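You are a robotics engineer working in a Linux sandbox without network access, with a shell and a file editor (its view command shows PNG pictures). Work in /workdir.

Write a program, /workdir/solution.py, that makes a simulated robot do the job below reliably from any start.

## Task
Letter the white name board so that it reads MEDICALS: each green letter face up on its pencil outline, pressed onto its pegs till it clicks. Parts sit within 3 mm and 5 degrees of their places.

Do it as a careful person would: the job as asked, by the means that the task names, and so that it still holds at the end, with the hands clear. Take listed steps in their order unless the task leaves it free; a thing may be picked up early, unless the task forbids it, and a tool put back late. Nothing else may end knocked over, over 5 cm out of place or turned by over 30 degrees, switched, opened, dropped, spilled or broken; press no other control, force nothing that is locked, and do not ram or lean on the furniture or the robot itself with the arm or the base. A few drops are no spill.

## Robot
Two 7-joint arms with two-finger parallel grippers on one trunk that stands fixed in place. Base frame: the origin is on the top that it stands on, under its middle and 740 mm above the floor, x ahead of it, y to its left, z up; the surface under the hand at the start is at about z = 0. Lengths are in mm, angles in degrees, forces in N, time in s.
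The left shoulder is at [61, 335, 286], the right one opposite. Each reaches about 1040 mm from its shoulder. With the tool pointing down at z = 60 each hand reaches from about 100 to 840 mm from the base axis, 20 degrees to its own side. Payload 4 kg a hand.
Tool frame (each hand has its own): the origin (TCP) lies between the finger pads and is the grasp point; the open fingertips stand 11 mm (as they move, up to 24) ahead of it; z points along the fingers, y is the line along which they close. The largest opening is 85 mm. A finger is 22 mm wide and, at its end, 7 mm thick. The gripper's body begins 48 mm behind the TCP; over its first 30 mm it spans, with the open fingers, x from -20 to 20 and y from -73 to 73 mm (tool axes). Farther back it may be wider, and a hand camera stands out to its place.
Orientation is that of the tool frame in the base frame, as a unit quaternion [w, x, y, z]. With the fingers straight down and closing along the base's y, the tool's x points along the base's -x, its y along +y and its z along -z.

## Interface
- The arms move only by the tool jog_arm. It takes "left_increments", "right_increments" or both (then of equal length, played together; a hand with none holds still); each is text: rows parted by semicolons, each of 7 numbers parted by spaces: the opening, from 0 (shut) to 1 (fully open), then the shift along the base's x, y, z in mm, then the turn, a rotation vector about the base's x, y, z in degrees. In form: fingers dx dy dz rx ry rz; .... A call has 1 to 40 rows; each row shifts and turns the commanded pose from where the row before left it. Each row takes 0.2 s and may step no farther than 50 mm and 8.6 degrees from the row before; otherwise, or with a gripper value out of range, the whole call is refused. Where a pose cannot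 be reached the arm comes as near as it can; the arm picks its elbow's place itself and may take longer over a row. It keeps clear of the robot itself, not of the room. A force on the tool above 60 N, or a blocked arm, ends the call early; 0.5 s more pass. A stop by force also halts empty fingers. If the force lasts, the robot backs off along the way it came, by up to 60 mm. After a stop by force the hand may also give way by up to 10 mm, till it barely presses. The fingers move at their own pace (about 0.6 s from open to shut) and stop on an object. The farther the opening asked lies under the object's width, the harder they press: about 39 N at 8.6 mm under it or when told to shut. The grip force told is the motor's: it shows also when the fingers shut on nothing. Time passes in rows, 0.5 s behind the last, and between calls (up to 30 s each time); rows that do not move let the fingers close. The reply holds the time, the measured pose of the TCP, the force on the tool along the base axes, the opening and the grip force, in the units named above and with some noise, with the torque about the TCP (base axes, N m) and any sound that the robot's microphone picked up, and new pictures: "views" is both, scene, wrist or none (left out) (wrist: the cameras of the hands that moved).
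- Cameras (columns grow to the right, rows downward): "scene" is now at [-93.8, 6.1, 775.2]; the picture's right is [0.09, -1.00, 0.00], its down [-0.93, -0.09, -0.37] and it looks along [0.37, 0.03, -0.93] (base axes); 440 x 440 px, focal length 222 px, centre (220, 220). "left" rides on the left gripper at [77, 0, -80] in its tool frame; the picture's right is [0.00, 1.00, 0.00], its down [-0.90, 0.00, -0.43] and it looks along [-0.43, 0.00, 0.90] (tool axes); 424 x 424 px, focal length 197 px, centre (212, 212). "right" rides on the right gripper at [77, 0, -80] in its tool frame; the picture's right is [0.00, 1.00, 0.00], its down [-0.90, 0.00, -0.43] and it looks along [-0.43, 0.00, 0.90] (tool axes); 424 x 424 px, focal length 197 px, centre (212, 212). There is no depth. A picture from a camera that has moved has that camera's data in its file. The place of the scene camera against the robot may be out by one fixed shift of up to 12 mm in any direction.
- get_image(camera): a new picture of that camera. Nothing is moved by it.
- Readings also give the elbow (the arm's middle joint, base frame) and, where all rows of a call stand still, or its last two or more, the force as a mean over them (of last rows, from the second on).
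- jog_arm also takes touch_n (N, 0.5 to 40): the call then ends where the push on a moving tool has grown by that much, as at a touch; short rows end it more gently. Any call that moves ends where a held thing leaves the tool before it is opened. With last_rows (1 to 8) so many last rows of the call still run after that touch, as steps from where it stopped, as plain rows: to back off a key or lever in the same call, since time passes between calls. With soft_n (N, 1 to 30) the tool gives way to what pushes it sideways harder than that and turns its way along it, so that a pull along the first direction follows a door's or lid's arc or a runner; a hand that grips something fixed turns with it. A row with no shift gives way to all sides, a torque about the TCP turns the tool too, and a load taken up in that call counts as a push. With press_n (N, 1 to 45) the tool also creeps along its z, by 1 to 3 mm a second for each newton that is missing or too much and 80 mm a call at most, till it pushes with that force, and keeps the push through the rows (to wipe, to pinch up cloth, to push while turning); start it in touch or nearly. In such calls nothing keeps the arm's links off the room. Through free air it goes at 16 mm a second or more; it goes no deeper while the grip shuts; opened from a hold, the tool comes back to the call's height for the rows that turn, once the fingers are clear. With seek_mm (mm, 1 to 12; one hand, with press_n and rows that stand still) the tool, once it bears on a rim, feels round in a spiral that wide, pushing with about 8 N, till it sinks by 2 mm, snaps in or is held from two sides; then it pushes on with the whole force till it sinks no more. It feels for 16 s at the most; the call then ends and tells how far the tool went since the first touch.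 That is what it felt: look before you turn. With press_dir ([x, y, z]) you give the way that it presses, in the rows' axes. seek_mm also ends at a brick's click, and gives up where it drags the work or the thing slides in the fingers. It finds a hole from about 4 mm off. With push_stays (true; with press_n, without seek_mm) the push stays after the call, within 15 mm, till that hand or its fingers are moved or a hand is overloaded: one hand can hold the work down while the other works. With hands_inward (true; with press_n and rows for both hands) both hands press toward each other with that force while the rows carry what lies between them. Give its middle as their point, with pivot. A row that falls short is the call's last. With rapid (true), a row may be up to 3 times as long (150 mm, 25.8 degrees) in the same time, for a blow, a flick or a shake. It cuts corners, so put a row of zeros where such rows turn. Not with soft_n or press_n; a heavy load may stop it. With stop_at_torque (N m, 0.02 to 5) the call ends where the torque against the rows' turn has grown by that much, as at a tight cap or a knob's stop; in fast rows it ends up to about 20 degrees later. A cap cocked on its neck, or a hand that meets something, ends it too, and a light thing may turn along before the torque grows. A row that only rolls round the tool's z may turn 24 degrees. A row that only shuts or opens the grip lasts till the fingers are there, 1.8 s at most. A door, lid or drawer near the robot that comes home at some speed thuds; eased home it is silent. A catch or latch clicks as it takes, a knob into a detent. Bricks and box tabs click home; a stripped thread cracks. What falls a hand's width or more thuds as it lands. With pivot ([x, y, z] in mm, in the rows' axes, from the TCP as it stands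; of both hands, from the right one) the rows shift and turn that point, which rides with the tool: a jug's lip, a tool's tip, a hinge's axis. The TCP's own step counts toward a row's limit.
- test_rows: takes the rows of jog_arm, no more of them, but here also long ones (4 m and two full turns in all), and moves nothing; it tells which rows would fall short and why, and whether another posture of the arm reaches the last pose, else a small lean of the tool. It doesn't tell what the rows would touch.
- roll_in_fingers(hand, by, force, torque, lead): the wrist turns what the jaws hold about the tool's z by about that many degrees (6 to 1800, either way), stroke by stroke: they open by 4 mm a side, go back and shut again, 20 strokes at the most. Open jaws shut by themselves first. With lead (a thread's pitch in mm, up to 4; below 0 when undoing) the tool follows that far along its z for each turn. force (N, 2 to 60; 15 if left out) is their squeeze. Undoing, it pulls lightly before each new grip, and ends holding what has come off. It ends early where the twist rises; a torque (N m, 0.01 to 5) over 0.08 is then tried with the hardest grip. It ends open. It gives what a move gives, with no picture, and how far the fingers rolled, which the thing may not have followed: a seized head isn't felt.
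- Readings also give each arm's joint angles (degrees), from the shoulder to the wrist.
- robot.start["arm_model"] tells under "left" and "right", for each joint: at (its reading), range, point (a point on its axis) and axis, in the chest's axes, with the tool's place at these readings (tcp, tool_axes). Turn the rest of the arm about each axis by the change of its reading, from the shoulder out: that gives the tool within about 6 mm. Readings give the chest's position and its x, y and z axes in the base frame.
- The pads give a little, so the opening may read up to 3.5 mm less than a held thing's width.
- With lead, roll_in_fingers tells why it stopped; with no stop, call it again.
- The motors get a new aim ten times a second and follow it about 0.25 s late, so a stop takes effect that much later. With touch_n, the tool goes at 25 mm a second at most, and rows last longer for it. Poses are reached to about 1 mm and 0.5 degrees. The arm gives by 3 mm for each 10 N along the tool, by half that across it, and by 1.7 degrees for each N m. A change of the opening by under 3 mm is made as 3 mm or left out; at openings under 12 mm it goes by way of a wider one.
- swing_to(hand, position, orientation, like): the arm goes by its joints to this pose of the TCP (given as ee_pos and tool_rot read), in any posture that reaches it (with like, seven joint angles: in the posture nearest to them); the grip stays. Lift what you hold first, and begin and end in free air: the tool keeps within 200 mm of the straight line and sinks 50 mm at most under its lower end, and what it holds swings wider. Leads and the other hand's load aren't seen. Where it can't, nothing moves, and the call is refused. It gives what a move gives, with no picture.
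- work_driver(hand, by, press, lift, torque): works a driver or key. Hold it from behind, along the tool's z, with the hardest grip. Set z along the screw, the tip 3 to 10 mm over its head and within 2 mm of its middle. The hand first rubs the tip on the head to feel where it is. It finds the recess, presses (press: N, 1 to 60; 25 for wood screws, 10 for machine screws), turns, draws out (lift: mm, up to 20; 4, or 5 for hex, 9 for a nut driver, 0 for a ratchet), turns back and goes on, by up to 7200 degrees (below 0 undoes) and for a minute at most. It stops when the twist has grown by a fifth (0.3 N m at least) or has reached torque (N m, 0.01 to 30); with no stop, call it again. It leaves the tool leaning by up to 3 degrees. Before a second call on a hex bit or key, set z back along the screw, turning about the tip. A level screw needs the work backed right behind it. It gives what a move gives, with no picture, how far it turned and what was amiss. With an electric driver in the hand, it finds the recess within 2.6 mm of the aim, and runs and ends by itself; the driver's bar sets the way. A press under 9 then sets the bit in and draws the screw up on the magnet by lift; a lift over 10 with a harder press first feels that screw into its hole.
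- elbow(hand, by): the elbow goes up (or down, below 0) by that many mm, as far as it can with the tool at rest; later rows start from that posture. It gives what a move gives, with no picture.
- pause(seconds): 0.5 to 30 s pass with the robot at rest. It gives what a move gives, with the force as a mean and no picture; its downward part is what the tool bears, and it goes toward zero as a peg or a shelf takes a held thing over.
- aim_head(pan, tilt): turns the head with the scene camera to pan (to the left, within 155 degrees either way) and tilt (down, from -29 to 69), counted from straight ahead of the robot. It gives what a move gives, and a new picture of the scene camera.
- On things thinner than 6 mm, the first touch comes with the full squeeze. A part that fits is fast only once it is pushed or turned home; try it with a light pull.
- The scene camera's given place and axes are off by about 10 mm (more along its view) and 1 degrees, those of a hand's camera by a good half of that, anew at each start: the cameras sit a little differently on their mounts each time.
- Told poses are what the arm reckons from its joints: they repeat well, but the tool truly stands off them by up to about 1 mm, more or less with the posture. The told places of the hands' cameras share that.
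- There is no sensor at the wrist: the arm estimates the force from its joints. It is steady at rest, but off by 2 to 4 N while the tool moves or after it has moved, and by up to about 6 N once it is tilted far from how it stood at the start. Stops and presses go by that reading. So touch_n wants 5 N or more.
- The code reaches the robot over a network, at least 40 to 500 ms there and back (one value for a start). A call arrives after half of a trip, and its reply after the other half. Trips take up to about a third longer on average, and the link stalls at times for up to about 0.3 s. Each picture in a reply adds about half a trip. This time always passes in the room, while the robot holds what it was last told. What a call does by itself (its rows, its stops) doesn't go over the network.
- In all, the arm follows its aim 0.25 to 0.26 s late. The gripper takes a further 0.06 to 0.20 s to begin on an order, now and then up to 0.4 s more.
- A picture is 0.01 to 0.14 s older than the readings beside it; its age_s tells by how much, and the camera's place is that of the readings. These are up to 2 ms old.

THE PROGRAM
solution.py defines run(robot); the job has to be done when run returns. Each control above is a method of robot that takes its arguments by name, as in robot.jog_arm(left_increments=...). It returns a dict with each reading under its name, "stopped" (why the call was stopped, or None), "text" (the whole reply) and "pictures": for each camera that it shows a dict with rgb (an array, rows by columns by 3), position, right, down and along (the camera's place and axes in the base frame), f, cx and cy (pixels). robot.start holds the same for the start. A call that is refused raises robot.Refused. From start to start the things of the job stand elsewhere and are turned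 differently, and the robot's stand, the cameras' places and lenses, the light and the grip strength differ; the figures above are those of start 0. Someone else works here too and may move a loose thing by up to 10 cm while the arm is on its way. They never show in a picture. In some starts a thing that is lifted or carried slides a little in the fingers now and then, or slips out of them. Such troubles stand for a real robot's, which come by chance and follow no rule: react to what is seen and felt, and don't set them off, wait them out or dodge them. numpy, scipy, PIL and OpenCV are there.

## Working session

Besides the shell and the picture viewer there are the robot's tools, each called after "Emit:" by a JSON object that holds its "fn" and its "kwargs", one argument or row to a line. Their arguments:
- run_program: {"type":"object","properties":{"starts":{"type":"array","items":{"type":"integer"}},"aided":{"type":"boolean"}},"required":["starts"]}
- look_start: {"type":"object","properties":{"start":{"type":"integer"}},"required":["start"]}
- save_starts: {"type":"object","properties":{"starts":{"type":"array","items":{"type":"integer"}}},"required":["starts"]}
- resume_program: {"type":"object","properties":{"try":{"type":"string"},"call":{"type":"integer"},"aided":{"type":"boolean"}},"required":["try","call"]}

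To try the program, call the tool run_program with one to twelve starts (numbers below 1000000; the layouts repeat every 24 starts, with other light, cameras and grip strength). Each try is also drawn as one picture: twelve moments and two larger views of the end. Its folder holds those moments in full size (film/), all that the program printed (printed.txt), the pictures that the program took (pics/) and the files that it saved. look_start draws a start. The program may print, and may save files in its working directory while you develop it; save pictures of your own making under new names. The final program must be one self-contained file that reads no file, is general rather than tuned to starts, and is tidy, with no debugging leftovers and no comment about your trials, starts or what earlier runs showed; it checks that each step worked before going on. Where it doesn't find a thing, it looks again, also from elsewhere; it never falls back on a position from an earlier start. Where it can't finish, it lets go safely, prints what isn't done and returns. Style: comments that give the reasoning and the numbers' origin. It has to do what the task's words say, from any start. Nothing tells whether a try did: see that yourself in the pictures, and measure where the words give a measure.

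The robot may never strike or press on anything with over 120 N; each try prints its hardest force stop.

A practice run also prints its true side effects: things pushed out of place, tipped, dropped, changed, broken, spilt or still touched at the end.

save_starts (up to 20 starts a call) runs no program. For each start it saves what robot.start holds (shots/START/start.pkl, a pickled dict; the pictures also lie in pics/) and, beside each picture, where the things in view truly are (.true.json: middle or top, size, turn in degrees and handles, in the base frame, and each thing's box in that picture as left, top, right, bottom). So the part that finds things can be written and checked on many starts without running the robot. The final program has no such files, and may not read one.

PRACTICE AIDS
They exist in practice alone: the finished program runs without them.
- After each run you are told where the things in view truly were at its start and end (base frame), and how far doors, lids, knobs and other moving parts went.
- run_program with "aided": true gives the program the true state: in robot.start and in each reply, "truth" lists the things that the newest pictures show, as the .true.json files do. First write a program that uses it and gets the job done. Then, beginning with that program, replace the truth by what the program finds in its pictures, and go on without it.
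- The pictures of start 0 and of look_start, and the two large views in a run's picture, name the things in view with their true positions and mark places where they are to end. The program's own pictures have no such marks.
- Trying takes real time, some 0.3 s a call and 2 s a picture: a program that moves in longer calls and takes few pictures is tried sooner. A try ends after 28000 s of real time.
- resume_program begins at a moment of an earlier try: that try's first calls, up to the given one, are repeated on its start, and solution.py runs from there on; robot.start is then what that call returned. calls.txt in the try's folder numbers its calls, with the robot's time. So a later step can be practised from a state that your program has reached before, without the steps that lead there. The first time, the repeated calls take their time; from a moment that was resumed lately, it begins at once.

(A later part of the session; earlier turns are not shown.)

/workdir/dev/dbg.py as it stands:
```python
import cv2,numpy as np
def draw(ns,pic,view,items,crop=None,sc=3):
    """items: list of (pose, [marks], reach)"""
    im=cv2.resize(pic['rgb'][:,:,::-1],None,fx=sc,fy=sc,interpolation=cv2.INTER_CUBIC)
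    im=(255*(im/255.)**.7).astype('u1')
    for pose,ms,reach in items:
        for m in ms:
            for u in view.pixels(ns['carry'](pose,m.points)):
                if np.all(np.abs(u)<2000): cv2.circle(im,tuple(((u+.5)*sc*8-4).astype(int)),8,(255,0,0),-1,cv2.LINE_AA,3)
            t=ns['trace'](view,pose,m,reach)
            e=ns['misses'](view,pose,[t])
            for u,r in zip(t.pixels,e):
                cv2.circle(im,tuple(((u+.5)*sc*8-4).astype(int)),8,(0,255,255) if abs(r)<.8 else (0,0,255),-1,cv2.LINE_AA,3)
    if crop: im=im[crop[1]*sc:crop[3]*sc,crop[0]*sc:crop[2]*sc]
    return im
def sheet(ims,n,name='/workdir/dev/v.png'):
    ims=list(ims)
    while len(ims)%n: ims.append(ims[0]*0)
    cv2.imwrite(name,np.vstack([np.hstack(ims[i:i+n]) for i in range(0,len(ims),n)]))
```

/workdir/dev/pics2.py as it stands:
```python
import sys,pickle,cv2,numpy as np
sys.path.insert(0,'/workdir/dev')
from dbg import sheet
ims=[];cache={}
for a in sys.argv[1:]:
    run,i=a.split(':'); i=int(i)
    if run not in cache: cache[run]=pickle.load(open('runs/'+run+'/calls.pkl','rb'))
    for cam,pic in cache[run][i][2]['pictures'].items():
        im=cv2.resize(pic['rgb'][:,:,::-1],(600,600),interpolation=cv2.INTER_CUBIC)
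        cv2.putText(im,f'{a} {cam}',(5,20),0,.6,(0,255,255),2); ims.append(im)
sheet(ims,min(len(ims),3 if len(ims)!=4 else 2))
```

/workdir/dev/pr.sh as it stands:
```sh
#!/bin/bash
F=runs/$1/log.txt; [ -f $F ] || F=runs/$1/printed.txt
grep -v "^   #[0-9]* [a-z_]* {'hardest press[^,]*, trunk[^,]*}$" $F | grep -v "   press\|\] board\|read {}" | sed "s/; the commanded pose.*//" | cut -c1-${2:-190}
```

```bash
cd /workdir; cat dev/src/d_arm.py dev/src/e_grips.py
```

```text
# ---------------------------------------------------------------- the arms

class Trouble(Exception):
    """A step didn't work; the job lets go safely, looks again and plans anew."""


SHOULDER = np.array([60.0, 330.0, 286.0])   # the left one; the right arm is the mirror image
UPPER_ARM, FOREARM, HAND = 420.8, 314.4, 309.5   # from the arm model; HAND is wrist to TCP
EYE, SIGHT = np.array([77.0, 0, -80]), np.array([-0.43, 0, 0.903])   # hand camera, in tool axes
FULL_OPENING = 85.0
TRAVEL_HEIGHT = 95.0   # of the TCP: the fingertips and a held letter then clear 50 mm high things
DETOUR_HEIGHT = TRAVEL_HEIGHT + 60   # a swing sinks by 50 mm at most
# Balls that fill the hand, in tool axes with their radii: knuckles, camera, body and wrist.
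BALLS = np.array([(0, 50, -58, 23), (0, -50, -58, 23), (75, 30, -90, 20), (75, -30, -90, 20),
                  (0, 0, -120, 42), (0, 0, -200, 46), (0, 0, -305, 50)], float)
# The two arms' feet and the mast, as upright columns: x, y, radius, height.
COLUMNS = np.array([(60, 330, 52, 350), (60, -330, 52, 350), (0, 0, 40, 800)], float)


def ramp(value, fine, bad):
    """A cost that is 0 up to fine, 1 at bad, and grows on with the square."""
    return np.clip((value - fine) / (bad - fine), 0, None) ** 2


def tip_ahead(opening):
    """How far the fingertips stand ahead of the TCP: 24 mm when shut, 11 mm when fully open."""
    return 24 - 13 * (opening / FULL_OPENING) ** 2.8


class Link:
    """The calls to the robot, with a note of the sounds that their replies report."""

    def __init__(self, robot):
        self.robot = robot
        self.clicked = self.popped = False

    def call(self, control, **arguments):
        reply = getattr(self.robot, control)(**arguments)
        heard = str(reply.get("heard"))
        self.clicked |= "snap" in heard or "click" in heard
        self.popped |= "pop" in heard
        return reply


class Arm:
    def __init__(self, link, hand, room):
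        self.link, self.hand, self.room = link, hand, room
        self.mirror = np.array([1.0, 1.0 if hand == "left" else -1.0, 1.0])
        self.shoulder = SHOULDER * self.mirror
        self.reply = link.robot.start
        # Each move ends about 0.4 mm off, anew, so steps are reckoned from the commanded pose.
        self.aimed = self.pose
        self.opening = FULL_OPENING
        self.mount = None   # of its camera, till that is calibrated
        self.overview = None   # its picture from the parking place
        self.parked = False
        self.shunned = []   # poses at which something went wrong, each with a cost

    @property
    def pose(self):
        pose = shift(*self.reply[self.hand + "_ee_pos"])
        pose[:3, :3] = Rotation.from_quat(np.roll(self.reply[self.hand + "_tool_rot"], -1)).as_matrix()
        return pose

    @property
    def calibrated(self):
        return self.mount is not None

    @property
    def width(self):
        return self.reply[self.hand + "_grip_width"]

    @property
    def push(self):
        """The upward force on the tool."""
        return self.reply[self.hand + "_contact_force"][2]

    def forward(self, q):
        """The tool's pose at these joint angles."""
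        flip = np.diag([*self.mirror, 1.0])
        return (flip @ shift(*SHOULDER) @ turn("z", -q[0]) @ turn("y", q[1]) @ shift(z=UPPER_ARM)
                @ turn("z", q[2]) @ turn("y", q[3]) @ shift(z=FOREARM) @ turn("z", q[4])
                @ turn("y", q[5]) @ shift(z=HAND) @ turn("z", q[6] + 180) @ flip)

    def joints(self, pose):
        """The joint angles for a pose with the elbow straight up, or None if out of reach.

        An elbow over the line from shoulder to wrist stays away from the walls and the mast.
        """
        x_axis, _, z_axis, tcp = pose[:3].T * self.mirror
        wrist = tcp - HAND * z_axis - SHOULDER
        span = norm(wrist)
        if not UPPER_ARM - FOREARM < span < UPPER_ARM + FOREARM:
            return None
        at_shoulder = np.arccos((UPPER_ARM ** 2 + span ** 2 - FOREARM ** 2) / (2 * UPPER_ARM * span))
        at_wrist = np.arccos((FOREARM ** 2 + span ** 2 - UPPER_ARM ** 2) / (2 * FOREARM * span))
        q1 = -bearing(wrist)
        q2 = np.degrees(np.arccos(wrist[2] / span) - at_shoulder)
        q4 = np.degrees(at_shoulder + at_wrist)
        forearm = (turn("z", -q1) @ turn("y", q2 + q4))[:3, :3]
        q5, q6 = bearing(z_axis @ forearm), np.degrees(np.arccos(np.clip(z_axis @ forearm[:, 2], -1, 1)))
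        if abs(q5) > 100:
            q5, q6 = wrap(q5 + 180), -q6
        q7 = bearing(-x_axis @ forearm @ (turn("z", q5) @ turn("y", q6))[:3, :3])
        return np.array([q1, q2, 0.0, q4, q5, q6, q7])

    def crowding(self, pose):
        """The cost of the hand's nearness to the robot's own parts and to things in the room."""
        centres, radii = carry(pose, BALLS[:, :3]), BALLS[:, 3]
        bottoms = centres[:, 2] - radii
        apart = norm(centres[:, None, :2] - COLUMNS[:, :2], axis=-1) - radii[:, None] - COLUMNS[:, 2]
        own = np.maximum(apart, bottoms[:, None] - COLUMNS[:, 3]).min()
        if own < 5 or bottoms.min() < 10:
            return np.inf
        tall = np.where(bottoms < 300, self.room.gap("tall", centres), self.room.gap("edge", centres))
        low = np.where(bottoms < 50, self.room.gap("low", centres) - radii, np.inf)
        # Touching a wall costs more than any detour; but the map may have gaps, so it isn't ruled out.
        return (ramp(own, 40, 10) + min(ramp((tall - radii).min(), 24, 15), 30)
                + min(ramp(low.min(), 10, -15), 3))

    def strain(self, pose):
        """How awkward a pose is for this arm: about 0 if easy, some units if tight, or infinite."""
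        q = self.joints(pose)
        # The limits are 175 for the turning joints, 145 for the elbow and 117 for the wrist's bend.
        if q is None or abs(q[0]) > 150 or not 14 < q[3] < 143 or abs(q[5]) > 112 or abs(q[6]) > 162:
            return np.inf
        across = -pose[1, 3] * self.mirror[1]
        # A trace of 2.95 is a turn of 13 degrees between two poses.
        again = sum(cost for other, cost in self.shunned if norm((other - pose)[:2, 3]) < 30
                    and (other * pose)[:3, :3].sum() > 2.95)
        return (ramp(abs(q[6]), 60, 150) + ramp(q[3], 128, 141) + ramp(q[3], 45, 20)
                + ramp(abs(q[4]), 30, 90) + ramp(across, 0, 200) + self.crowding(pose) + again)

    def shun(self, pose, cost):
        """Make poses like this one dearer, so that the next attempt is apt to go another way."""
        self.shunned.append((pose, cost))

    def jog(self, rows, **options):
        """Play rows of shifts and turns. Returns why the move was stopped, if it was."""
        text = ";".join(" ".join(f"{value:.3f}" for value in (self.opening / FULL_OPENING, *row))
                        for row in rows)
        self.reply = self.link.call("jog_arm", **{self.hand + "_increments": text}, **options)
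        self.parked = False
        step = nudge(np.sum(rows, 0))
        self.aimed = self.aimed.copy()
        self.aimed[:3, :3] = step[:3, :3] @ self.aimed[:3, :3]
        self.aimed[:3, 3] += step[:3, 3]
        if self.reply["stopped"] or "press_n" in options:
            self.aimed = self.pose
        return self.reply["stopped"]

    def go(self, target, pace=25.0, **options):
        """Go straight to a pose, at pace mm a row."""
        step = step_between(self.aimed, target)
        count = int(np.clip(np.ceil(max(norm(step[:3]) / pace, norm(step[3:]) / 6)), 1, 39))
        return self.jog([step / count] * count + [np.zeros(6)], **options)

    def reach(self, target, pace=25.0, **options):
        stopped = self.go(target, pace, **options)
        missed = step_between(self.pose, target)
        if stopped or norm(missed[:3]) > 4 or norm(missed[3:]) > 3:
            self.fall_short(target, 3)

    def fall_short(self, target, cost):
        self.aimed = self.pose
        # A move also ends where a held letter slips out, which isn't the place's fault.
        if "left the tool" in str(self.reply["stopped"]):
            raise Trouble(f"the {self.hand} hand lost its letter")
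        self.shun(target, cost)
        raise Trouble(f"the {self.hand} hand didn't get where it was sent")

    def rise(self, height=TRAVEL_HEIGHT):
        # A move ends early where a held letter slips out, so one may not do.
        for _ in range(3):
            if self.pose[2, 3] < height - 5:
                self.go(shift(z=height - self.pose[2, 3]) @ self.pose, pace=15)
                self.aimed = self.aimed if abs(self.pose[2, 3] - height) < 5 else self.pose

    def fingers(self, opening):
        self.opening = float(np.clip(opening, 0, FULL_OPENING))
        self.jog(np.zeros((4, 6)))

    def press(self):
        """Push down till the click, then take the push off. Returns the force that it came to.

        A step adds about 5 N. Push fits take 30 N at most, and the last millimetre of the way; if
        the tool sinks farther, the letter slides in the fingers.
        """
        floor, hardest = self.pose[2, 3] - 2.5, 0
        for _ in range(12):
            if self.link.clicked or hardest > 36 or self.pose[2, 3] < floor:
                break
            self.jog([(0, 0, -1, 0, 0, 0)] * 2 + [np.zeros(6)] * 2)
            log("   press", round(self.pose[2, 3] - floor - 2.5, 1), self.reply[self.hand + "_contact_force"], self.link.clicked)
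            hardest = max(hardest, self.push)
        self.go(self.pose, pace=5)
        return hardest

    def swing_cost(self, start, end):
        """The worst of a swing, in which all joints turn evenly from one set of angles to another."""
        poses = [self.forward(start + part * (end - start)) for part in np.linspace(0, 1, 9)]
        path = np.array([pose[:3, 3] for pose in poses])
        # The robot takes another way if the tool would sink by 50 mm or bow out by 200 mm.
        floor = max(min(path[0, 2], path[-1, 2]) - 30, TRAVEL_HEIGHT - 10)
        bow = norm(path - np.linspace(path[0], path[-1], 9), axis=1).max()
        return (max(map(self.crowding, poses[1:-1])) + ramp(floor - path[1:-1, 2].min(), 0, 10)
                + ramp(bow, 150, 190))

    def swing(self, joints, target):
        """Go by the joints to a pose in free air. Tells whether the robot took the order."""
        try:
            self.reply = self.link.call(
                "swing_to", hand=self.hand, position=target[:3, 3].tolist(), like=joints.tolist(),
                orientation=np.roll(Rotation.from_matrix(target[:3, :3]).as_quat(), 1).tolist())
        except self.link.robot.Refused:
            return False
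        self.parked, self.aimed = False, target
        return True

    def travel(self, target, lifted=False):
        """Swing to a pose, by way of roomier postures if the direct path is tight or refused."""
        goal = self.joints(target)
        if goal is None:
            self.shun(target, 8)
            raise Trouble(f"the {self.hand} arm doesn't reach there")
        self.rise(DETOUR_HEIGHT if lifted else TRAVEL_HEIGHT)
        for left in (3, 2, 1, 0):
            here = np.array(self.reply[self.hand + "_joint angles"])
            direct = self.swing_cost(here, goal)
            fine = max(self.crowding(self.pose), self.crowding(target)) + 0.3 + 2 * (not left)
            detour, stop = (0, None) if direct < fine else self.halfway(here, goal)
            if stop is not None: log("via", self.hand, round(direct, 2), round(detour, 2), round(fine, 2), stop - (here + goal) / 2)
            if min(direct, detour) > fine + 0.7 and not lifted:
                # Every way is tight or sags, so the swing is made higher up.
                self.travel(shift(z=max(DETOUR_HEIGHT - target[2, 3], 0)) @ target, lifted=True)
                return self.reach(target)
            if direct < max(fine, detour + 0.2) and self.swing(goal, target):
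                if self.reply["stopped"]:
                    break
                return
            if stop is None:
                stop = self.halfway(here, goal)[1]
            if not left or not self.swing(stop, self.forward(stop)) or self.reply["stopped"]:
                break
        self.fall_short(target, 8)

    def halfway(self, start, end):
        """The roomiest posture about halfway between two others, and the cost of going by it."""
        options = []
        for around, back, bend in itertools.product((0, -20, 20), (0, -6, -12, -24), (0, -20, 20)):
            # The wrist's bend makes up for shoulder and elbow, so that the hand keeps its lean.
            change = np.array((around, back, 0, bend, 0, -back - bend, 0))
            q = (start + end) / 2 + change
            if 10 < q[3] < 143 and abs(q[5]) < 112:
                cost = max(self.swing_cost(start, q), self.swing_cost(q, end),
                           self.crowding(self.forward(q)))
                options.append((cost + norm(change) / 150, q))
        return min(options, key=lambda option: option[0])

    def park(self):
        """High up and straight ahead of the shoulder, or as near to that as is over the table.

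        The tilt lets the camera see out to the table's far edge.
        """
        if not self.parked:
            poses = [shift(*self.shoulder[:2]) @ turn("z", around) @ shift(360, 0, 470)
                     @ pointing(0, 12) for around in sorted(range(-60, 61, 5), key=abs)]
            self.travel(max(poses, key=lambda pose: min(self.room.gap("edge", pose[:3, 3]), 130)))
            self.parked = True

    def look(self):
        return View(self.link.call("get_image", camera=self.hand), self.hand, self.mount)


# ---------------------------------------------------------------- grips

# The point of a letter between the pads, the camera's heading there, the width between the pads,
# and the cost of pressing the letter home in this grip (infinite: only fit for moving it about).
Grip = namedtuple("Grip", "x y heading width pressing")

# Across its height a letter is gripped where its top and bottom edges face each other, as near
# as can be to the middle between its two pegs. The fingers then stay out of the row of letters.
GRIP_X = {"M": 18, "E": -2, "D": -7, "I": 0, "C": 2.5, "A": -9, "L": -9, "S": 0}


def grips_of(name):
    grips = [Grip(GRIP_X[name], 0, heading, 54, 2 if name == "M" else 0) for heading in (0, 180)]
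    if name == "M":
        # Its notches leave only the stems to grip that way, far from the middle. By its sides it
        # is held squarely, but a finger then needs the room that the E will take.
        grips += [Grip(0, 0, heading, 52, 0) for heading in (90, 270)]
    for heading in range(15, 180, 15):
        u, v, _ = carry(turn("z", -heading), FACES[name].points).T
        for middle in sorted(range(-12, 13, 2), key=abs):
            under, beside = np.abs(u - middle) < 8, np.abs(u - middle) < 18
            low, high = v[beside].min(), v[beside].max()
            touches = u[under & (v < low + 0.5)], u[under & (v > high - 0.5)]
            # The two pads have to touch nearly opposite each other, or the letter twists out.
            if all(map(len, touches)) and max(map(min, touches)) - min(map(max, touches)) < 7:
                x, y, _ = carry(turn("z", heading), (middle, (low + high) / 2, 0))
                grips += [Grip(x, y, heading + flip, high - low, np.inf) for flip in (0, 180)]
                break
    return grips


GRIPS = {name: grips_of(name) for name in WORD}
# The camera keeps 30 mm off the table down to a tilt of -38, the gripper's body up to 62.
PRESS_TILTS = (0, 10, 20, -10, -20)
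TILTS = PRESS_TILTS + (-30, -38, 32, 44, 54, 62)
SLACK = 11.0   # by which the fingers are opened wider than a letter
PRESS_OPENING = 35.0
BLOCKED = 20.0   # the cost of a grip for which a finger has no room


def hold_for(grip, tilt, clearance):
    """The tool's pose in a letter's frame, with its fingertips that far above the letter's back."""
    sin, cos = np.sin(np.radians(tilt)), np.cos(np.radians(tilt))
    # A finger is 22 mm wide; tilted, it meets the letter with a corner that lies ahead of the TCP.
    height = clearance + tip_ahead(grip.width) * cos + 11 * abs(sin)
    return (shift(grip.x, grip.y, height) @ turn("z", grip.heading) @ shift(-9 * sin)
            @ pointing(0, tilt))


def fingertips(grip):
    """A point in each open finger, 10 mm from its end, in tool axes."""
    return [(0, side * (grip.width + SLACK + 12) / 2, tip_ahead(grip.width) - 10) for side in (-1, 1)]


def grips_at_rest(name, rolls):
    """A letter's grips as seen from above, when it is that many quarter turns from face up."""
    if rolls == 1:
        # By its ends, or by face and back. On its edge, a letter other than the I is up to 61 mm long.
        ends = 54 if name == "I" else 62
        return [Grip(0, 0, heading, THICK if heading % 180 else ends, np.inf)
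                for heading in (0, 90, 180, 270)]
    if rolls == 2:
        return [grip._replace(x=-grip.x, heading=180 - grip.heading) for grip in GRIPS[name]]
    return GRIPS[name]


# A letter on its side is gripped at a tilt of -30 and set down, a quarter turn later, at 60.
# The TCP lies where a corner of the fingertips stays 2 mm above the table both times.
ROLL_HOLD = shift(-18.6, 0, 21.7) @ pointing(0, 60)
# A letter that lies face down is gripped at -38 and let go just over the table at 84, as low as
# the gripper's body allows. It is then 32 degrees past upright, and tips onto its back.
TIPPING = shift(z=42) @ pointing(0, 84)


def turnings(name, rolls):
    """The ways to turn a letter face up: the grip, the hold, and its pose when it is let go."""
    if rolls == 1:
        yield grips_at_rest(name, 1)[0], ROLL_HOLD, UPRIGHT
    if rolls == 2:
        for grip in grips_at_rest(name, 2):
            hold = inv(FACE_DOWN) @ hold_for(grip, -38, 3.0)
            yield grip, hold, TIPPING @ inv(hold)


# Seat is the letter's place on the board, or None if it is to be set down, in the resting pose.
Plan = namedtuple("Plan", "cost arm name grip hold seat resting")


def seats_of(name):
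    """A letter's place in the board's frame; the I and the S are the same upside down."""
    return [place_of(name) @ turn("z", flip) for flip in ((0, 180) if name in "IS" else (0,))]
```

```bash
cd /workdir; sed -n 1,360p dev/src/f_job.py
```

```text
# ---------------------------------------------------------------- the job

class Job:
    def __init__(self, robot):
        self.robot, self.link = robot, Link(robot)
        self.room = Room()
        self.arms = [Arm(self.link, hand, self.room) for hand in ("left", "right")]
        self.working = None      # the arm in use; the other one is parked
        self.holding = None      # the plan by which it holds a letter
        self.setbacks = 0        # troubles since it took that letter
        self.board = None
        self.lost = True         # the board has to be searched for
        self.writing = []
        self.loose = {}          # poses of the letters that have been read and are still to place
        self.seated = set()      # letters seen on their pegs
        self.pressed = set()     # letters that have been pressed home
        self.inspected = False   # all places have been looked at since the board was last touched
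        self.leads = []          # places that may be worth a look
        self.greenery = []       # green things that were there from the first and aren't letters
        self.released = {}       # where each letter has last left the fingers
        self.trusted = set()     # letters to be gripped where they were seen, even if unread then
        self.bumps = {name: [] for name in WORD}   # where fingers were stopped beside each letter
        self.attempts = dict.fromkeys(WORD, 0)
        self.surveys = 0

    @property
    def missing(self):
        return [name for name in WORD if name not in self.seated]

    @property
    def unread(self):
        return [name for name in self.missing if name not in self.loose]

    @property
    def undone(self):
        return [name for name in WORD if name not in self.seated & self.pressed]

    @property
    def seated_poses(self):
        return {name: self.board @ place_of(name) for name in self.seated}

    # ------------------------------------------------------------ looking

    def survey(self):
        """Take the arms out of the way; find the board and all green patches from above."""
        if self.surveys == 0:
            for camera in self.robot.start["pictures"]:
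                self.room.note(View(self.robot.start, camera), None)
        self.surveys += 1
        for arm in self.arms:
            arm.park()
        pan, tilt = self.robot.start["head pan, tilt"]
        # Later surveys turn the head as well, in case something lies outside the first picture.
        from_head = [View(self.link.call("aim_head", pan=pan + aside, tilt=tilt), "scene")
                     for aside in ((0,) if self.surveys == 1 else (-30, 30, 0))][::-1]
        # The parked hands see what their arms hide from the head.
        for arm in self.arms:
            arm.overview = arm.look()
        for view in from_head:
            guess = guess_board(view, (450, 100), 650) if self.lost else None
            if guess is not None:
                self.board, self.lost = guess, False
        if self.lost:
            raise Trouble("the board isn't in sight")
        points = grid(np.arange(0, 1200, 4.0), np.arange(-900, 1100, 4.0), 10)
        self.leads = []
        for view in from_head + [arm.overview for arm in self.arms]:
            self.room.note(view, self.board)
            for patch in patches(green_mask(view, points, self.board), points):
                point = patch.mean(0)
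                if off_board(self.board, point) > 0 and all(norm(point - lead) > 40 for lead in self.leads):
                    self.leads.append(point)
        self.leads = [lead for lead in self.leads if self.room.gap("edge", lead) > 0]
        if self.surveys == 1:
            self.greenery = list(self.leads)
        else:
            # From afar, a letter that has fallen on the board can't be told from the seated ones.
            self.leads += list(carry(self.board, [(x, 0, 0) for x in (-150, 0, 150)]))
        log("leads", np.round(self.leads)[:, :2].tolist())

    def aim(self, arms, point, distance, aside=0):
        """Have one of these arms look at a point from a distance; returns the picture.

        The camera is turned by about aside from where it is with the wrist in mid range.
        """
        options = []
        # Straight down, glare whitens the letters: hence no tilts near the camera's own 25.
        for arm, turned, tilt, farther in itertools.product(
                arms, range(-150, 151, 30), (0, -15, 12, 50, 65), (0, 90)):
            pose = pointing(bearing(point - arm.shoulder) + turned, tilt)
            pose[:3, 3] = point - pose[:3, :3] @ (EYE + (distance + farther) * SIGHT)
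            cost = (arm.strain(pose) + abs(turned - aside) / 60 + abs(tilt) / 50 + farther / 30
                    + self.change_cost(arm))
            if np.isfinite(cost) and arm.crowding(pose) < 1:
                options.append((cost, arm, pose))
        if not options:
            raise Trouble("no hand camera gets there")
        _, arm, pose = min(options, key=lambda option: option[0])
        if len(arms) > 1:
            self.engage(arm)
        arm.travel(pose)
        if arm.width < FULL_OPENING - 5:
            arm.fingers(FULL_OPENING)
        return arm.look()

    def change_cost(self, arm):
        return 0 if arm is self.working else 0.6 if arm.calibrated else 1.0

    def engage(self, arm):
        """Make this arm the working one, with its camera calibrated."""
        for other in self.arms:
            if other is not arm:
                other.park()
        self.working = arm
        if arm.calibrated:
            return
        views, poses = [], []
        # Headings well apart show the camera's offset, places well apart its turn.
        for x, distance, aside in ((0, 320, 0), (-110, 220, 70), (110, 220, -70)):
            views.append(self.aim([arm], carry(self.board, (x, 0, 0)), distance, aside))
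            poses.append(self.see_board(views[-1]))
            if poses[-1] is None:
                arm.shun(arm.pose, 2)
                self.lose_board()
        writing = self.writing or [learn_writing(views, poses)]
        mount, board, worst = calibrate(views, poses, self.board_marks())
        log("calibrated", arm.hand, step_between(np.eye(4), mount), step_between(np.eye(4), board), worst)
        if worst > 0.8:
            raise Trouble("the views of the board disagree")
        arm.mount = arm.overview.mount = mount
        self.board, self.writing = board, writing
        self.room.note(arm.overview, board)
        for view in views:
            self.note(view)

    def lose_board(self):
        """Have the board found anew, first from the head and then from each hand."""
        self.lost = True
        for arm in self.arms:
            arm.mount = None
        raise Trouble("the hand camera doesn't find the board")

    def board_marks(self):
        return [BAND] + self.writing + [PENCIL[name] for name in self.missing]

    def see_board(self, view):
        """The board's pose in this picture, or None. It lies loose, so it is followed all along."""
        pose = fit_board(view, self.board, self.board_marks())
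        if pose is None:
            guess = guess_board(view, self.board[:2, 3], 130)
            pose = None if guess is None else fit_board(view, guess, self.board_marks())
        log("board" if pose is not None and norm(step_between(self.board, pose)[:3]) < 5 else "BOARD", None if pose is None else step_between(self.board, pose))
        if pose is not None:
            self.board = level(pose, BOARD_TOP)
        return pose

    def note(self, view):
        """Take in what a hand camera's picture shows; returns the loose letters read in it."""
        self.room.note(view, self.board)
        letters = read_letters(view, self.board, self.seated_poses, self.loose)
        log("read", {name: (pose[:3, 3].round(1).tolist(), round(lean(pose))) for name, pose in letters.items()})
        for name, pose in letters.items():
            # What was read before at this place, or as this letter elsewhere, was wrong or has moved.
            for other, former in list(self.loose.items()):
                if other not in letters and face_apart(pose, former) < 20:
                    del self.loose[other]
            if name in self.loose:
                self.leads.append(self.loose[name][:3, 3])
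            for points in (self.leads, self.greenery):
                points[:] = [point for point in points if norm(point[:2] - pose[:2, 3]) > 40]
            # A letter that has clicked isn't pulled at for a few mm, which a picture may be off by.
            if name in self.pressed and face_apart(pose, self.board @ place_of(name)) < 6:
                self.seated.add(name)
                self.loose.pop(name, None)
            else:
                self.pressed.discard(name)
                self.loose[name] = pose
        return letters

    def check_seats(self, view, names):
        """Note which of these letters the picture shows on their pegs."""
        board = self.see_board(view)
        for name in names:
            self.seated.discard(name)
            if board is not None and lies_at(view, name, board @ place_of(name)):
                self.seated.add(name)
                self.loose.pop(name, None)

    def verify(self, view, names):
        """Check on letters that ought to be seated; one that isn't seen there is searched for."""
        self.check_seats(view, names)
        self.leads += [carry(self.board @ place_of(name), (0, 0, 0))
                       for name in names if name not in self.seated]

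    def look_at(self, arms, point, aside):
        view = self.aim(arms, point, 250, aside)
        if off_board(self.board, point) < 50:
            self.check_seats(view, self.missing)
        self.note(view)
        return view

    def look_around(self, arms, point, aside=0):
        """Look at a place, and more closely at a green patch that may be a fallen letter."""
        view = self.look_at(arms, point, aside)
        spots = [spot for spot in green_spots(view.without({**self.seated_poses, **self.loose}), self.board)
                 if norm(spot - point) < 120 and all(norm(spot - old) > 45 for old in self.greenery)]
        # A letter that falls from the height of travel may bounce and roll for 150 mm.
        fallen = [(norm(spot - self.released[name]), name, spot)
                  for name in self.unread if name in self.released for spot in spots]
        distance, name, spot = min(fallen, key=lambda option: option[0], default=(np.inf, 0, 0))
        if distance < 150:
            self.size_up(name, spot)

    def size_up(self, name, spot):
        """Look at a fallen letter from three sides. If it stays unread, it stands on edge or leans.

        What is green from all sides, at the level on which it stands, is its footprint.
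        """
        steps, unread = np.arange(-70.0, 71), self.unread
        points = grid(spot[0] + steps, spot[1] + steps, BOARD_TOP * (off_board(self.board, spot) < 0))
        foot = True
        for aside in (-110, 0, 110):
            view = self.look_at([self.working], spot, aside)
            if self.unread != unread:
                return
            foot &= green_mask(view.without({**self.seated_poses, **self.loose}, [0]), points, self.board)
        for patch in patches(foot, points):
            frame, width, length = box_round(patch)
            log("footprint", frame[:3, 3], bearing(frame[:, 0]), width, length)
            # To which side it faces shows once it has been laid flat.
            if width < 32 and 30 < length < 70 and norm(frame[:2, 3] - spot[:2]) < 40:
                self.loose[name] = frame @ LYING
                self.trusted.add(name)

    def search(self):
        """Look at the likeliest place for a letter that hasn't been read yet."""
        if not self.leads:
            return self.survey()
        self.leads.sort(key=lambda lead: off_board(self.board, lead))
        # Each survey's looks come from another side than those of the one before.
        self.look_around(self.arms, self.leads.pop(0), (-120, 0, 60, -60, 120)[self.surveys % 5])

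    # ------------------------------------------------------------ planning

    def obstacles(self, name):
        """Points on the edges of the board, of all other known letters and of things felt."""
        poses = {other: pose for other, pose in self.loose.items() if other != name}
        poses.update(self.seated_poses)
        return np.concatenate([carry(self.board, RIM), *self.bumps[name]]
                              + [carry(pose, FACES[other].points[::2] - (0, 0, below))
                                 for other, pose in poses.items() for below in (0, THICK)])

    def free_round(self, spots, taken):
        """The radius of bare table round each spot, by the map and by points known to be taken."""
        return np.minimum(self.room.gap("low", spots),
                          norm(spots[:, None, :2] - taken[::3, :2], axis=-1).min(1))

    def pick_cost(self, arm, grip, tool, obstacles):
        """The cost of closing the fingers at this tool pose."""
        tips = fingertips(grip)
        x, y, z = carry(inv(tool), obstacles).T
        # An open finger, 22 mm wide and up to 12 mm thick, with 3 mm to spare all round.
        beside = np.abs(np.abs(y) - tips[1][1]) < 9
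        blocked = (beside & (np.abs(x) < 14) & (z < tip_ahead(grip.width) + 1)).any()
        # Where a letter has come to lie on bare table, the map shows what else is close to it.
        gaps = self.room.gap("low", carry(tool, [*tips, np.mean(tips, 0)]))
        cramped = min(ramp(gaps.min(), 18, 12), 7) if gaps[2] > 0 else 0
        return arm.strain(tool) + BLOCKED * blocked + cramped

    def seating_plans(self, name, clearance):
        """The ways to hold a letter on its place, with their costs there."""
        grips = [grip for grip in GRIPS[name] if np.isfinite(grip.pressing)
                 and (grip.heading % 180 == 0 or "E" not in self.seated)]
        for arm, grip, tilt, seat in itertools.product(self.arms, grips, PRESS_TILTS, seats_of(name)):
            hold = hold_for(grip, tilt, clearance)
            cost = grip.pressing + abs(tilt) / 10 + arm.strain(self.board @ seat @ hold)
            if np.isfinite(cost):
                yield Plan(cost + self.change_cost(arm), arm, name, grip, hold, seat, UPRIGHT)

    def direct_plans(self, name, pose):
        """The ways to take a letter from a pose straight to its place."""
        obstacles = self.obstacles(name)
        for plan in self.seating_plans(name, self.clearance(pose)):
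            picking = self.pick_cost(plan.arm, plan.grip, pose @ plan.hold, obstacles)
            yield plan._replace(cost=plan.cost + picking)

    def clearance(self, pose):
        """How far the fingertips stay above a letter's back: on the board they clear the pegs."""
        return 3.0 if pose[2, 3] < 8 else np.clip(BOARD_TOP + PEG_HIGH + 1.5 - pose[2, 3], 3, 8.5)

    def relay_plans(self, name, pose):
        """The ways to pick a letter up in order to set it down elsewhere on the table."""
        obstacles, rolls = self.obstacles(name), rolls_needed(pose)
        rest = RESTS[rolls]
        clearance = self.clearance(pose @ inv(rest))
        holds = [(grip, inv(rest) @ hold_for(grip, tilt, clearance), rest,
                  4 + abs(tilt) / 20 + 0.5 * np.isinf(grip.pressing) + 1.5 * (rolls > 0))
                 for grip in grips_at_rest(name, rolls) for tilt in TILTS]
        # Turning it over beats moving it as it lies, but takes room and a bare table.
        if clearance <= 3:
            holds += [(*turning, 0) for turning in turnings(name, rolls)]
        if rolls == 1 and name != "I":
            # On its edge it is tall enough to be gripped higher than the board, should that be near.
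            holds += [(grip, shift(-BOARD_TOP - 2) @ hold, resting, cost + 2)
                      for grip, hold, resting, cost in holds]
        for arm, (grip, hold, resting, cost) in itertools.product(self.arms, holds):
            cost += self.pick_cost(arm, grip, pose @ hold, obstacles) + self.change_cost(arm)
            yield Plan(cost, arm, name, grip, hold, None, resting)

    def best_plan(self, name):
        pose = self.loose[name]
        # The I's lean doesn't show in its outline; it is known only while it lies on the table.
        direct = not rolls_needed(pose) and (name != "I" or pose[2, 3] < 4)
        plans = list(self.direct_plans(name, pose)) if direct else []
        if not any(plan.cost < 4 for plan in plans):
            plans += self.relay_plans(name, pose)
        return min(plans, key=lambda plan: plan.cost)

    def best_spot(self, plan, shunned):
        """A free place on the table for the held letter, from which its next move is easy."""
        arm, resting = plan.arm, plan.resting
        taken = np.concatenate([self.obstacles(plan.name), np.reshape(self.leads + shunned, (-1, 3))])
        spots = grid(np.arange(150, 800, 25.0), np.arange(-600, 800, 25.0), 0).reshape(-1, 3)
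        free = self.free_round(spots, taken)
        out = norm((spots - arm.shoulder)[:, :2], axis=1)
        # A letter with the open fingers round it takes up 45 mm to each side.
        costs = (ramp(free, 85, 60) + 9 * (free < 50) + 50 * (off_board(self.board, spots) < 40)
                 + ramp(np.abs(out - 520), 80, 200) + norm(spots - arm.pose[:3, 3], axis=1) / 500)
        onward = [(self.change_cost(other), other, hold) for other in self.arms
                  for _, hold, _ in turnings(plan.name, rolls_needed(resting))]
        if resting is UPRIGHT:
            onward = [(then.cost, then.arm, then.hold) for then in self.seating_plans(plan.name, 3.0)]
        onward = sorted(onward, key=lambda option: option[0])[:4]
        options = []
        for k, heading in itertools.product(np.argsort(costs)[:80:2], range(0, 360, 20)):
            pose = shift(*spots[k]) @ turn("z", heading) @ resting
            cost = costs[k] + arm.strain(pose @ plan.hold)
            if np.isfinite(cost):
                then = [extra + other.strain(pose @ hold) for extra, other, hold in onward]
                options.append((cost + min(then + [20]), pose))
        if not options:
            raise Trouble("there is no spot to set a letter down")
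        return min(options, key=lambda option: option[0])[1]

    # ------------------------------------------------------------ handling

    def fetch(self, plan):
        """Pick a letter up. Tells whether it did; if the letter lies elsewhere, it is to plan anew."""
        arm, name = plan.arm, plan.name
        planned = self.loose[name]
        arm.travel(shift(z=72) @ planned @ plan.hold)
        arm.fingers(plan.grip.width + SLACK)
        view = arm.look()
        pose = self.note(view).get(name)
        if pose is None and name in self.loose and not rolls_needed(planned):
            pose = fit_lying(view, name, planned)[1]
        if pose is None and name in self.loose and name in self.trusted:
            pose = planned
```

```bash
cd /workdir; sed -n 361,700p dev/src/f_job.py; cat dev/debug.py dev/x5.py
```

```text
        self.trusted.discard(name)
        arm.shun(planned @ plan.hold, 0.7)
        if name in self.seated:
            return False
        if pose is None:
            self.loose.pop(name, None)
            self.leads.append(planned[:3, 3])
            self.look_around([arm], planned[:3, 3])
            # If it is still there, something has only hidden it or run together with it.
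            if name in self.loose and norm(middle_of(self.loose[name]) - middle_of(planned)) < 6:
                self.trusted.add(name)
            return False
        if name in "IS" and pose[:3, 1] @ planned[:3, 1] < 0 and rolls_needed(pose) != 1:
            pose = pose @ turn("z", 180)
        self.loose[name] = pose
        moved = step_between(planned, pose)
        log("hover", name, moved)
        tool = pose @ plan.hold
        if (norm(moved[:3]) > 12 or norm(moved[3:]) > 12
                or self.pick_cost(arm, plan.grip, tool, self.obstacles(name)) > plan.cost + 3):
            return False
        if norm(moved[:3]) > 3 or norm(moved[3:]) > 3:
            arm.reach(shift(z=60) @ tool)
        del self.loose[name]
        self.leads.append(pose[:3, 3])
        # If a finger lands on something, that rules out all grips with fingers at these spots.
        self.bumps[name].append(carry(tool, fingertips(plan.grip)))
        arm.reach(tool, pace=5, touch_n=8)
        self.bumps[name].clear()
        arm.fingers(0)
        self.holding, self.setbacks = plan, 0
        log("grip", name, arm.width, plan.grip.width)
        # To go on its pegs it has to sit as planned; to be moved about, any firm hold will do.
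        if abs(arm.width - plan.grip.width + 0.5) > (plan.grip.width / 2 if plan.seat is None else 3):
            arm.fingers(arm.width + SLACK if arm.width > 10 else plan.grip.width + SLACK)
            self.holding = None
            raise Trouble(f"the fingers didn't close on the {name}")
        arm.rise()
        self.room.vacate(pose[:3, 3])
        self.check_grip()
        self.leads.pop()
        return True

    def drag(self, name):
        """Slide a letter under the shut fingertips to where a grip fits. Tells whether it tried."""
        pose, obstacles, (points, normals, *_) = self.loose[name], self.obstacles(name), FACES[name]
        # The fingertips go on the middle of a stroke, where that is farthest from other things.
        strokes = carry(pose, points - 5.5 * normals - (0, 0, THICK / 2))
        point = strokes[self.free_round(strokes, obstacles).argmax()]
        ways = np.array([carry(turn("z", angle), (70, 0, 0)) for angle in range(0, 360, 20)])
        way = ways[sum(self.free_round(point + part * ways, obstacles) for part in (0.5, 1)).argmax()]
        # Together they are 14 mm thick; 4 mm ahead of that middle they stay off the board.
        start = shift(*(point + way * 4 / 70)[:2], tip_ahead(0) + 6)
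        cost, arm, tool = min(
            [(max(arm.strain(tool), arm.strain(shift(*way) @ tool)) + self.change_cost(arm), arm, tool)
             for arm in self.arms for side in (-90, 90)
             for tool in [start @ pointing(bearing(way) + side, 0)]], key=lambda option: option[0])
        if cost > 10 or off_board(self.board, tool[:3, 3]) < 10:
            return False
        log("DRAG", name, point, way)
        self.engage(arm)
        arm.travel(shift(z=72) @ tool)
        arm.fingers(0)
        self.loose.pop(name, None)
        self.bumps[name].clear()
        self.leads.append(point + way)
        if not arm.go(shift(z=16) @ tool, pace=5, touch_n=8):
            arm.go(tool, pace=1, touch_n=5)
        # The push takes a second or so to build up.
        arm.jog([np.zeros(6)] * 8 + [(*way / 20, 0, 0, 0)] * 20, press_n=6)
        self.released[name] = point + way
        self.look_around([arm], point + way)
        return True

    def check_grip(self):
        plan = self.holding
        if plan.arm.width < 0.5 * plan.grip.width:
            raise Trouble(f"the {plan.name} slipped out of the fingers")

    def measure_hold(self, view):
        """Find the held letter in a picture, as it may have slid. Tells whether it was found."""
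        plan = self.holding
        hold = find_hold(view, plan.name, plan.arm.pose, plan.hold, self.seated_poses)
        if hold is not None:
            self.holding = plan._replace(hold=hold)
        return hold is not None

    def let_go(self, slack):
        arm = self.holding.arm
        arm.fingers(arm.width + slack)
        self.note_release()
        arm.rise()

    def note_release(self):
        """The fingers are empty now, and their letter should be somewhere below them."""
        plan, self.holding = self.holding, None
        self.released[plan.name] = at_height(plan.arm.pose[:2, 3], 10)

    def set_down(self):
        """Put the held letter on a free spot of the table."""
        arm, name, resting = self.holding.arm, self.holding.name, self.holding.resting
        shunned, landings = [], [0.0]
        for _ in range(4):
            spot = self.best_spot(self.holding, shunned)
            log("spot", spot[:3, 3], bearing(spot[:, 1]) - 90)
            arm.travel(shift(z=72) @ spot @ self.holding.hold)
            self.check_grip()
            tool = spot @ self.holding.hold
            if lean(spot) < 1 and self.measure_hold(arm.look()):
                # A letter that has turned too far to be laid flat is left to tip over by itself.
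                if np.isfinite(arm.strain(spot @ self.holding.hold)):
                    tool = spot @ self.holding.hold
                else:
                    self.holding = self.holding._replace(hold=inv(spot) @ tool)
            arm.go(shift(z=50) @ tool)
            if not arm.go(shift(z=8) @ tool, pace=5, touch_n=8):
                arm.go(shift(z=-3) @ tool, pace=1, touch_n=5)
            self.check_grip()
            log("down", step_between(tool, arm.pose))
            early = max(arm.pose[2, 3] - tool[2, 3], 0)
            # An early touch is a thing in the way, unless it repeats: then the letter hangs lower.
            if any(abs(early - former) < 7 for former in landings):
                self.let_go(SLACK)
                if early < 7 and any(resting is rest for rest in RESTS):
                    self.loose[name] = spot
                    return None
                self.leads.append(self.released[name])
                return self.look_around([arm], self.released[name])
            shunned += [spot[:3, 3]] * 3
            landings.append(early)
        raise Trouble(f"no spot took the {name}")

    def line_up(self):
        """Bring the held letter just over its pegs; returns the tool's pose with the letter home.

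        Letter and board are measured in the same picture, so the arm's own errors drop out.
        """
        arm, name, board = self.holding.arm, self.holding.name, None
        for _ in range(6):
            self.check_grip()
            view = arm.look()
            # Low down, shade and letters may hide the markings; then the sight from above has to do.
            board = next((pose for pose in (self.see_board(view), board) if pose is not None), None)
            if board is None and arm.pose[2, 3] < 200:
                arm.rise(250)
                continue
            if board is None:
                self.lose_board()
            if not self.measure_hold(view):
                raise Trouble(f"the {name} can't be made out in the fingers")
            home = board @ self.holding.seat @ self.holding.hold
            ready = shift(z=PEG_HIGH + 3) @ home
            miss = step_between(arm.pose, ready)
            log("miss", name, miss)
            if norm(miss[3:]) > 4 and not np.isfinite(arm.strain(home)):
                raise Trouble(f"the {name} can't be brought to its place in this grip")
            if norm(miss[:2]) > 15 or norm(miss[3:]) > 15:
                arm.travel(shift(z=54) @ home)
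            if norm(miss[:2]) > 4 or norm(miss[3:]) > 4:
                arm.reach(shift(z=PEG_HIGH + THICK + 5) @ home)
            arm.reach(ready, pace=5, touch_n=8)
            if norm(miss[:3]) < 2.5 and norm(miss[3:]) < 2:
                return home
        raise Trouble(f"the {name} doesn't come to rest over its pegs")

    def seat(self):
        """Lower the held letter onto its pegs, press it home and let go."""
        arm, name, seat = self.holding.arm, self.holding.name, self.holding.seat
        arm.travel(shift(z=54) @ self.board @ seat @ self.holding.hold)
        self.link.clicked = self.inspected = False
        for _ in range(3):
            home = self.line_up()
            arm.go(shift(z=-2) @ home, pace=1, touch_n=6)
            log("touch", name, step_between(home, arm.pose), arm.push)
            # On its pegs it sinks to 1 mm above home by itself; on their tips it stays 7 mm up.
            if arm.pose[2, 3] > home[2, 3] + 3:
                arm.jog(np.zeros((2, 6)), press_n=10, press_dir=[0, 0, -1], seek_mm=4)
                log("seek", name, step_between(home, arm.pose), arm.push, arm.reply["text"].split("\n")[0])
            self.check_grip()
            if arm.pose[2, 3] < home[2, 3] + 3:
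                break
            arm.go(shift(z=6) @ arm.pose)
        else:
            raise Trouble(f"the {name} doesn't go onto its pegs")
        arm.press()
        if self.link.clicked:
            self.pressed.add(name)
        # 3 mm to each side keep a finger clear of the next letter.
        self.let_go(6)
        self.verify(arm.look(), name)

    def press_on_face(self, name):
        """Press a letter that is on its pegs with the fingertips: a weak grip slips before the click."""
        # At this opening the fingertips land on the middles of its outer strokes.
        options = [(arm.strain(tool) + grip.pressing + abs(tilt) / 5 + self.change_cost(arm), arm, tool)
                   for arm, grip, tilt in itertools.product(self.arms, GRIPS[name], PRESS_TILTS)
                   for tool in [self.board @ place_of(name)
                                @ hold_for(grip._replace(width=PRESS_OPENING), tilt, THICK)]]
        cost, arm, tool = min(options, key=lambda option: option[0])
        if not np.isfinite(cost):
            raise Trouble(f"no hand gets to the {name}")
        hold = inv(self.board) @ tool
        self.engage(arm)
        arm.travel(shift(z=45) @ tool)
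        arm.fingers(PRESS_OPENING)
        tool = self.see_board(arm.look())
        if tool is None:
            self.lose_board()
        tool = tool @ hold
        self.link.clicked = self.inspected = False
        arm.reach(shift(z=8) @ tool, pace=5, touch_n=8)
        arm.go(shift(z=-3) @ tool, pace=1, touch_n=6)
        log("face touch", name, step_between(tool, arm.pose), arm.push)
        hardest = arm.press()
        arm.rise()
        arm.fingers(FULL_OPENING)
        # A letter that takes more than any push fit needs, and is silent, was home already.
        if self.link.clicked or hardest > 35:
            self.pressed.add(name)
        self.verify(arm.look(), name)

    def recover(self):
        """After a trouble with a letter in the hand: set it down, or look where it has fallen."""
        plan = self.holding
        arm = plan.arm
        arm.fingers(0)
        if arm.width > 0.5 * plan.grip.width:
            self.setbacks += 1
            if self.setbacks < 3:
                return self.set_down()
            # No spot will do, so the letter is laid on whatever is below it.
            arm.go(shift(z=-arm.pose[2, 3]) @ arm.pose, pace=5, touch_n=6)
            self.let_go(SLACK)
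        else:
            self.note_release()
        self.leads.append(self.released[plan.name])
        self.look_around([arm], self.released[plan.name])

    def inspect(self):
        """Look once more at all letters, half of the word at a time."""
        for half in (WORD[:4], WORD[4:]):
            middle = np.mean([carry(self.board @ place_of(name), (0, 0, THICK)) for name in half], 0)
            self.verify(self.aim(self.arms, middle, 230), half)
        self.inspected = True

    def step(self):
        """Do the next thing that needs doing."""
        if self.holding:
            return self.recover()
        if self.lost:
            return self.survey()
        if self.link.popped:
            # Some letter has come unclicked; that is 1 mm, which no picture shows.
            self.link.popped = False
            self.pressed.clear()
        for name in sorted(self.seated - self.pressed):
            return self.press_on_face(name)
        if not self.missing:
            return self.inspect()
        # A letter takes one to three attempts, and a few more for each slip; 25 mean it's hopeless.
        plans = [self.best_plan(name) for name in self.loose if self.attempts[name] < 25]
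        plans = [plan for plan in plans if np.isfinite(plan.cost)]
        # The E waits for the M, which is best gripped where the E will be.
        # A letter that has fallen on the board is in the way of the others, and goes first.
        cost, plan = min([(plan.cost + 10 * (plan.name == "E" and "M" in self.missing)
                           - 8 * (off_board(self.board, self.loose[plan.name][:3, 3]) < 0), plan)
                          for plan in plans], key=lambda option: option[0], default=(0, None))
        if plan is None or (self.unread and self.leads and cost > 4):
            return self.search()
        if not plan.arm.calibrated:
            return self.engage(plan.arm)
        log("PLAN", plan.name, plan.arm.hand, round(plan.cost, 2), plan.grip, plan.seat is not None, "tilt", round(90 - lean(plan.hold @ turn("y", 90))))
        self.attempts[plan.name] += 1
        if plan.cost > BLOCKED and self.drag(plan.name):
            return None
        self.engage(plan.arm)
        if not self.fetch(plan):
            return None
        if plan.seat is None:
            return self.set_down()
        plan.arm.shun(self.board @ plan.seat @ plan.hold, 0.7)
        return self.seat()

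    def finish(self):
        """Leave nothing in the fingers, and take the hands away."""
        for action in [self.recover] * 3 + [arm.park for arm in self.arms]:
            try:
                if self.holding or action != self.recover:
                    action()
            except (Trouble, ValueError, self.robot.Refused) as trouble:
                print("At the end:", trouble)


def run(robot):
    job = Job(robot)
    # Without troubles the job takes about 20 steps and one survey.
    for _ in range(150):
        if (job.inspected and not job.undone and not job.link.popped) or job.surveys > 8:
            break
        try:
            job.step()
        except (Trouble, ValueError, robot.Refused) as trouble:
            if isinstance(trouble, ValueError): log("EXC", traceback.format_exc())
            print("Trouble:", trouble)
    job.finish()
    print(f"Not done: {' '.join(job.undone)}" if job.undone else f"The board reads {WORD}.")


# ================= development only =================
import pickle, traceback
np.set_printoptions(precision=2, suppress=True, linewidth=200)
class Rec:
    def __init__(s, robot):
        s._r = robot; s.start = robot.start; s.Refused = robot.Refused; s.calls = [('start', {}, robot.start)]; s.t = 0; s.truth = {}
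    def __getattr__(s, name):
        def call(**kw):
            try:
                r = getattr(s._r, name)(**kw)
            except s._r.Refused as e:
                print('   REFUSED', name, e, kw.get('position')); s.calls.append((name, kw, str(e))); raise
            s.calls.append((name, kw, r)); s.t = r.get('t', s.t)
            odd = {k: v for k, v in r.items() if not k.startswith(("left", "right", 'chest', 'head', 'pictures', 'text', 'taken', 'truth', 'stopped in', 'stopped (', 'stops so')) and k != 't' and v}
            if 'changed by as much' in (odd.get('stopped') or ''): odd['stopped'] = 'touch'
            if odd and odd != {'stopped': 'touch'}: print('   #%d' % (len(s.calls) - 1), name, odd)
            if name == 'swing_to':
                q = np.array(r[kw['hand'] + '_joint angles'])
                if np.abs(q - kw['like']).max() > 10: print('   POSTURE', q, np.array(kw['like']))
            for t in r.get('truth') or []: s.truth[t['name']] = t
            return r
        return call
REC = None
LOG = None
def print(*a):
    import builtins
    builtins.print(*a, file=LOG, flush=True)
    if str(a[0]).startswith(('Not done', 'The board', 'At the end')): builtins.print(*a, '| troubles', len(TR), sorted(set(TR))[:5])
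    if str(a[0]).startswith('Trouble'): TR.append(str(a[1])[-28:])
    if str(a[0]).startswith('Traceback'): builtins.print(a[0][-300:])
TR = []
def log(*a):
    if REC is not None: print('[%d t%.0f]' % (len(REC.calls) - 1, REC.t), *[np.array(x) if isinstance(x, tuple) and x and isinstance(x[0], (float, np.floating)) and not hasattr(x, '_fields') else x for x in a])
def recorded(main):
    def run(robot):
        global REC, LOG
        LOG = open('log.txt', 'w')
        REC = Rec(robot)
        try:
            main(REC)
        except Exception:
            print(traceback.format_exc())
        finally:
            pickle.dump(REC.calls, open('calls.pkl', 'wb'))
    return run
run = recorded(run)
```

```bash
cd /workdir; dev/pr.sh 032_start124 200 | sed -n 1,200p | grep -n -E "^\[(5[0-9]|6[0-9]) |Trouble" | head -50; python3 dev/pics2.py 032_start124:58 032_start124:60
```

```text
31:Trouble: the A slipped out of the fingers
52:[50 t115] lies M 0.93 [ 0.38 -0.02 -0.01 -0.05 -0.95  0.03]
53:[50 t115] PLAN E right 0.57 Grip(x=-2, y=0, heading=180, width=54, pressing=0) True tilt 0
54:[53 t121] holes C -0.05
55:[53 t121] section -2.5
56:[53 t121] holes I -0.02
57:[53 t121] holes E -0.02
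58:[53 t121] read {'I': ([465.8, -237.4, 6.2], 90), 'E': ([363.0, -183.0, 0.0], 0)}
59:[53 t121] hover E [ 0.14 -0.09  0.    0.    0.    0.05]
60:[55 t127] grip E 54.0 54
61:[58 t135] BOARD None
62:[60 t140] BOARD None
63:Trouble: the hand camera doesn't find the board
64:[61 t143] spot [400. -75.   0.] -200.0
65:[63 t148] hand E 0.17 0.00 1.00 [ 0. -0.  0.  0.  0.  0.]
66:[63 t148] hand E 0.63 0.73 1.00 [-6.22  0.98  3.65  1.51 26.17 -0.02]
67:[63 t148] hand E 0.55 0.58 1.00 [ 15.05   0.6    9.3    0.03 -12.85   0.25]
68:[66 t154] down [ 0.42  0.38  0.55 -0.09  0.13  0.19]
167:Trouble: the left hand lost its letter
```

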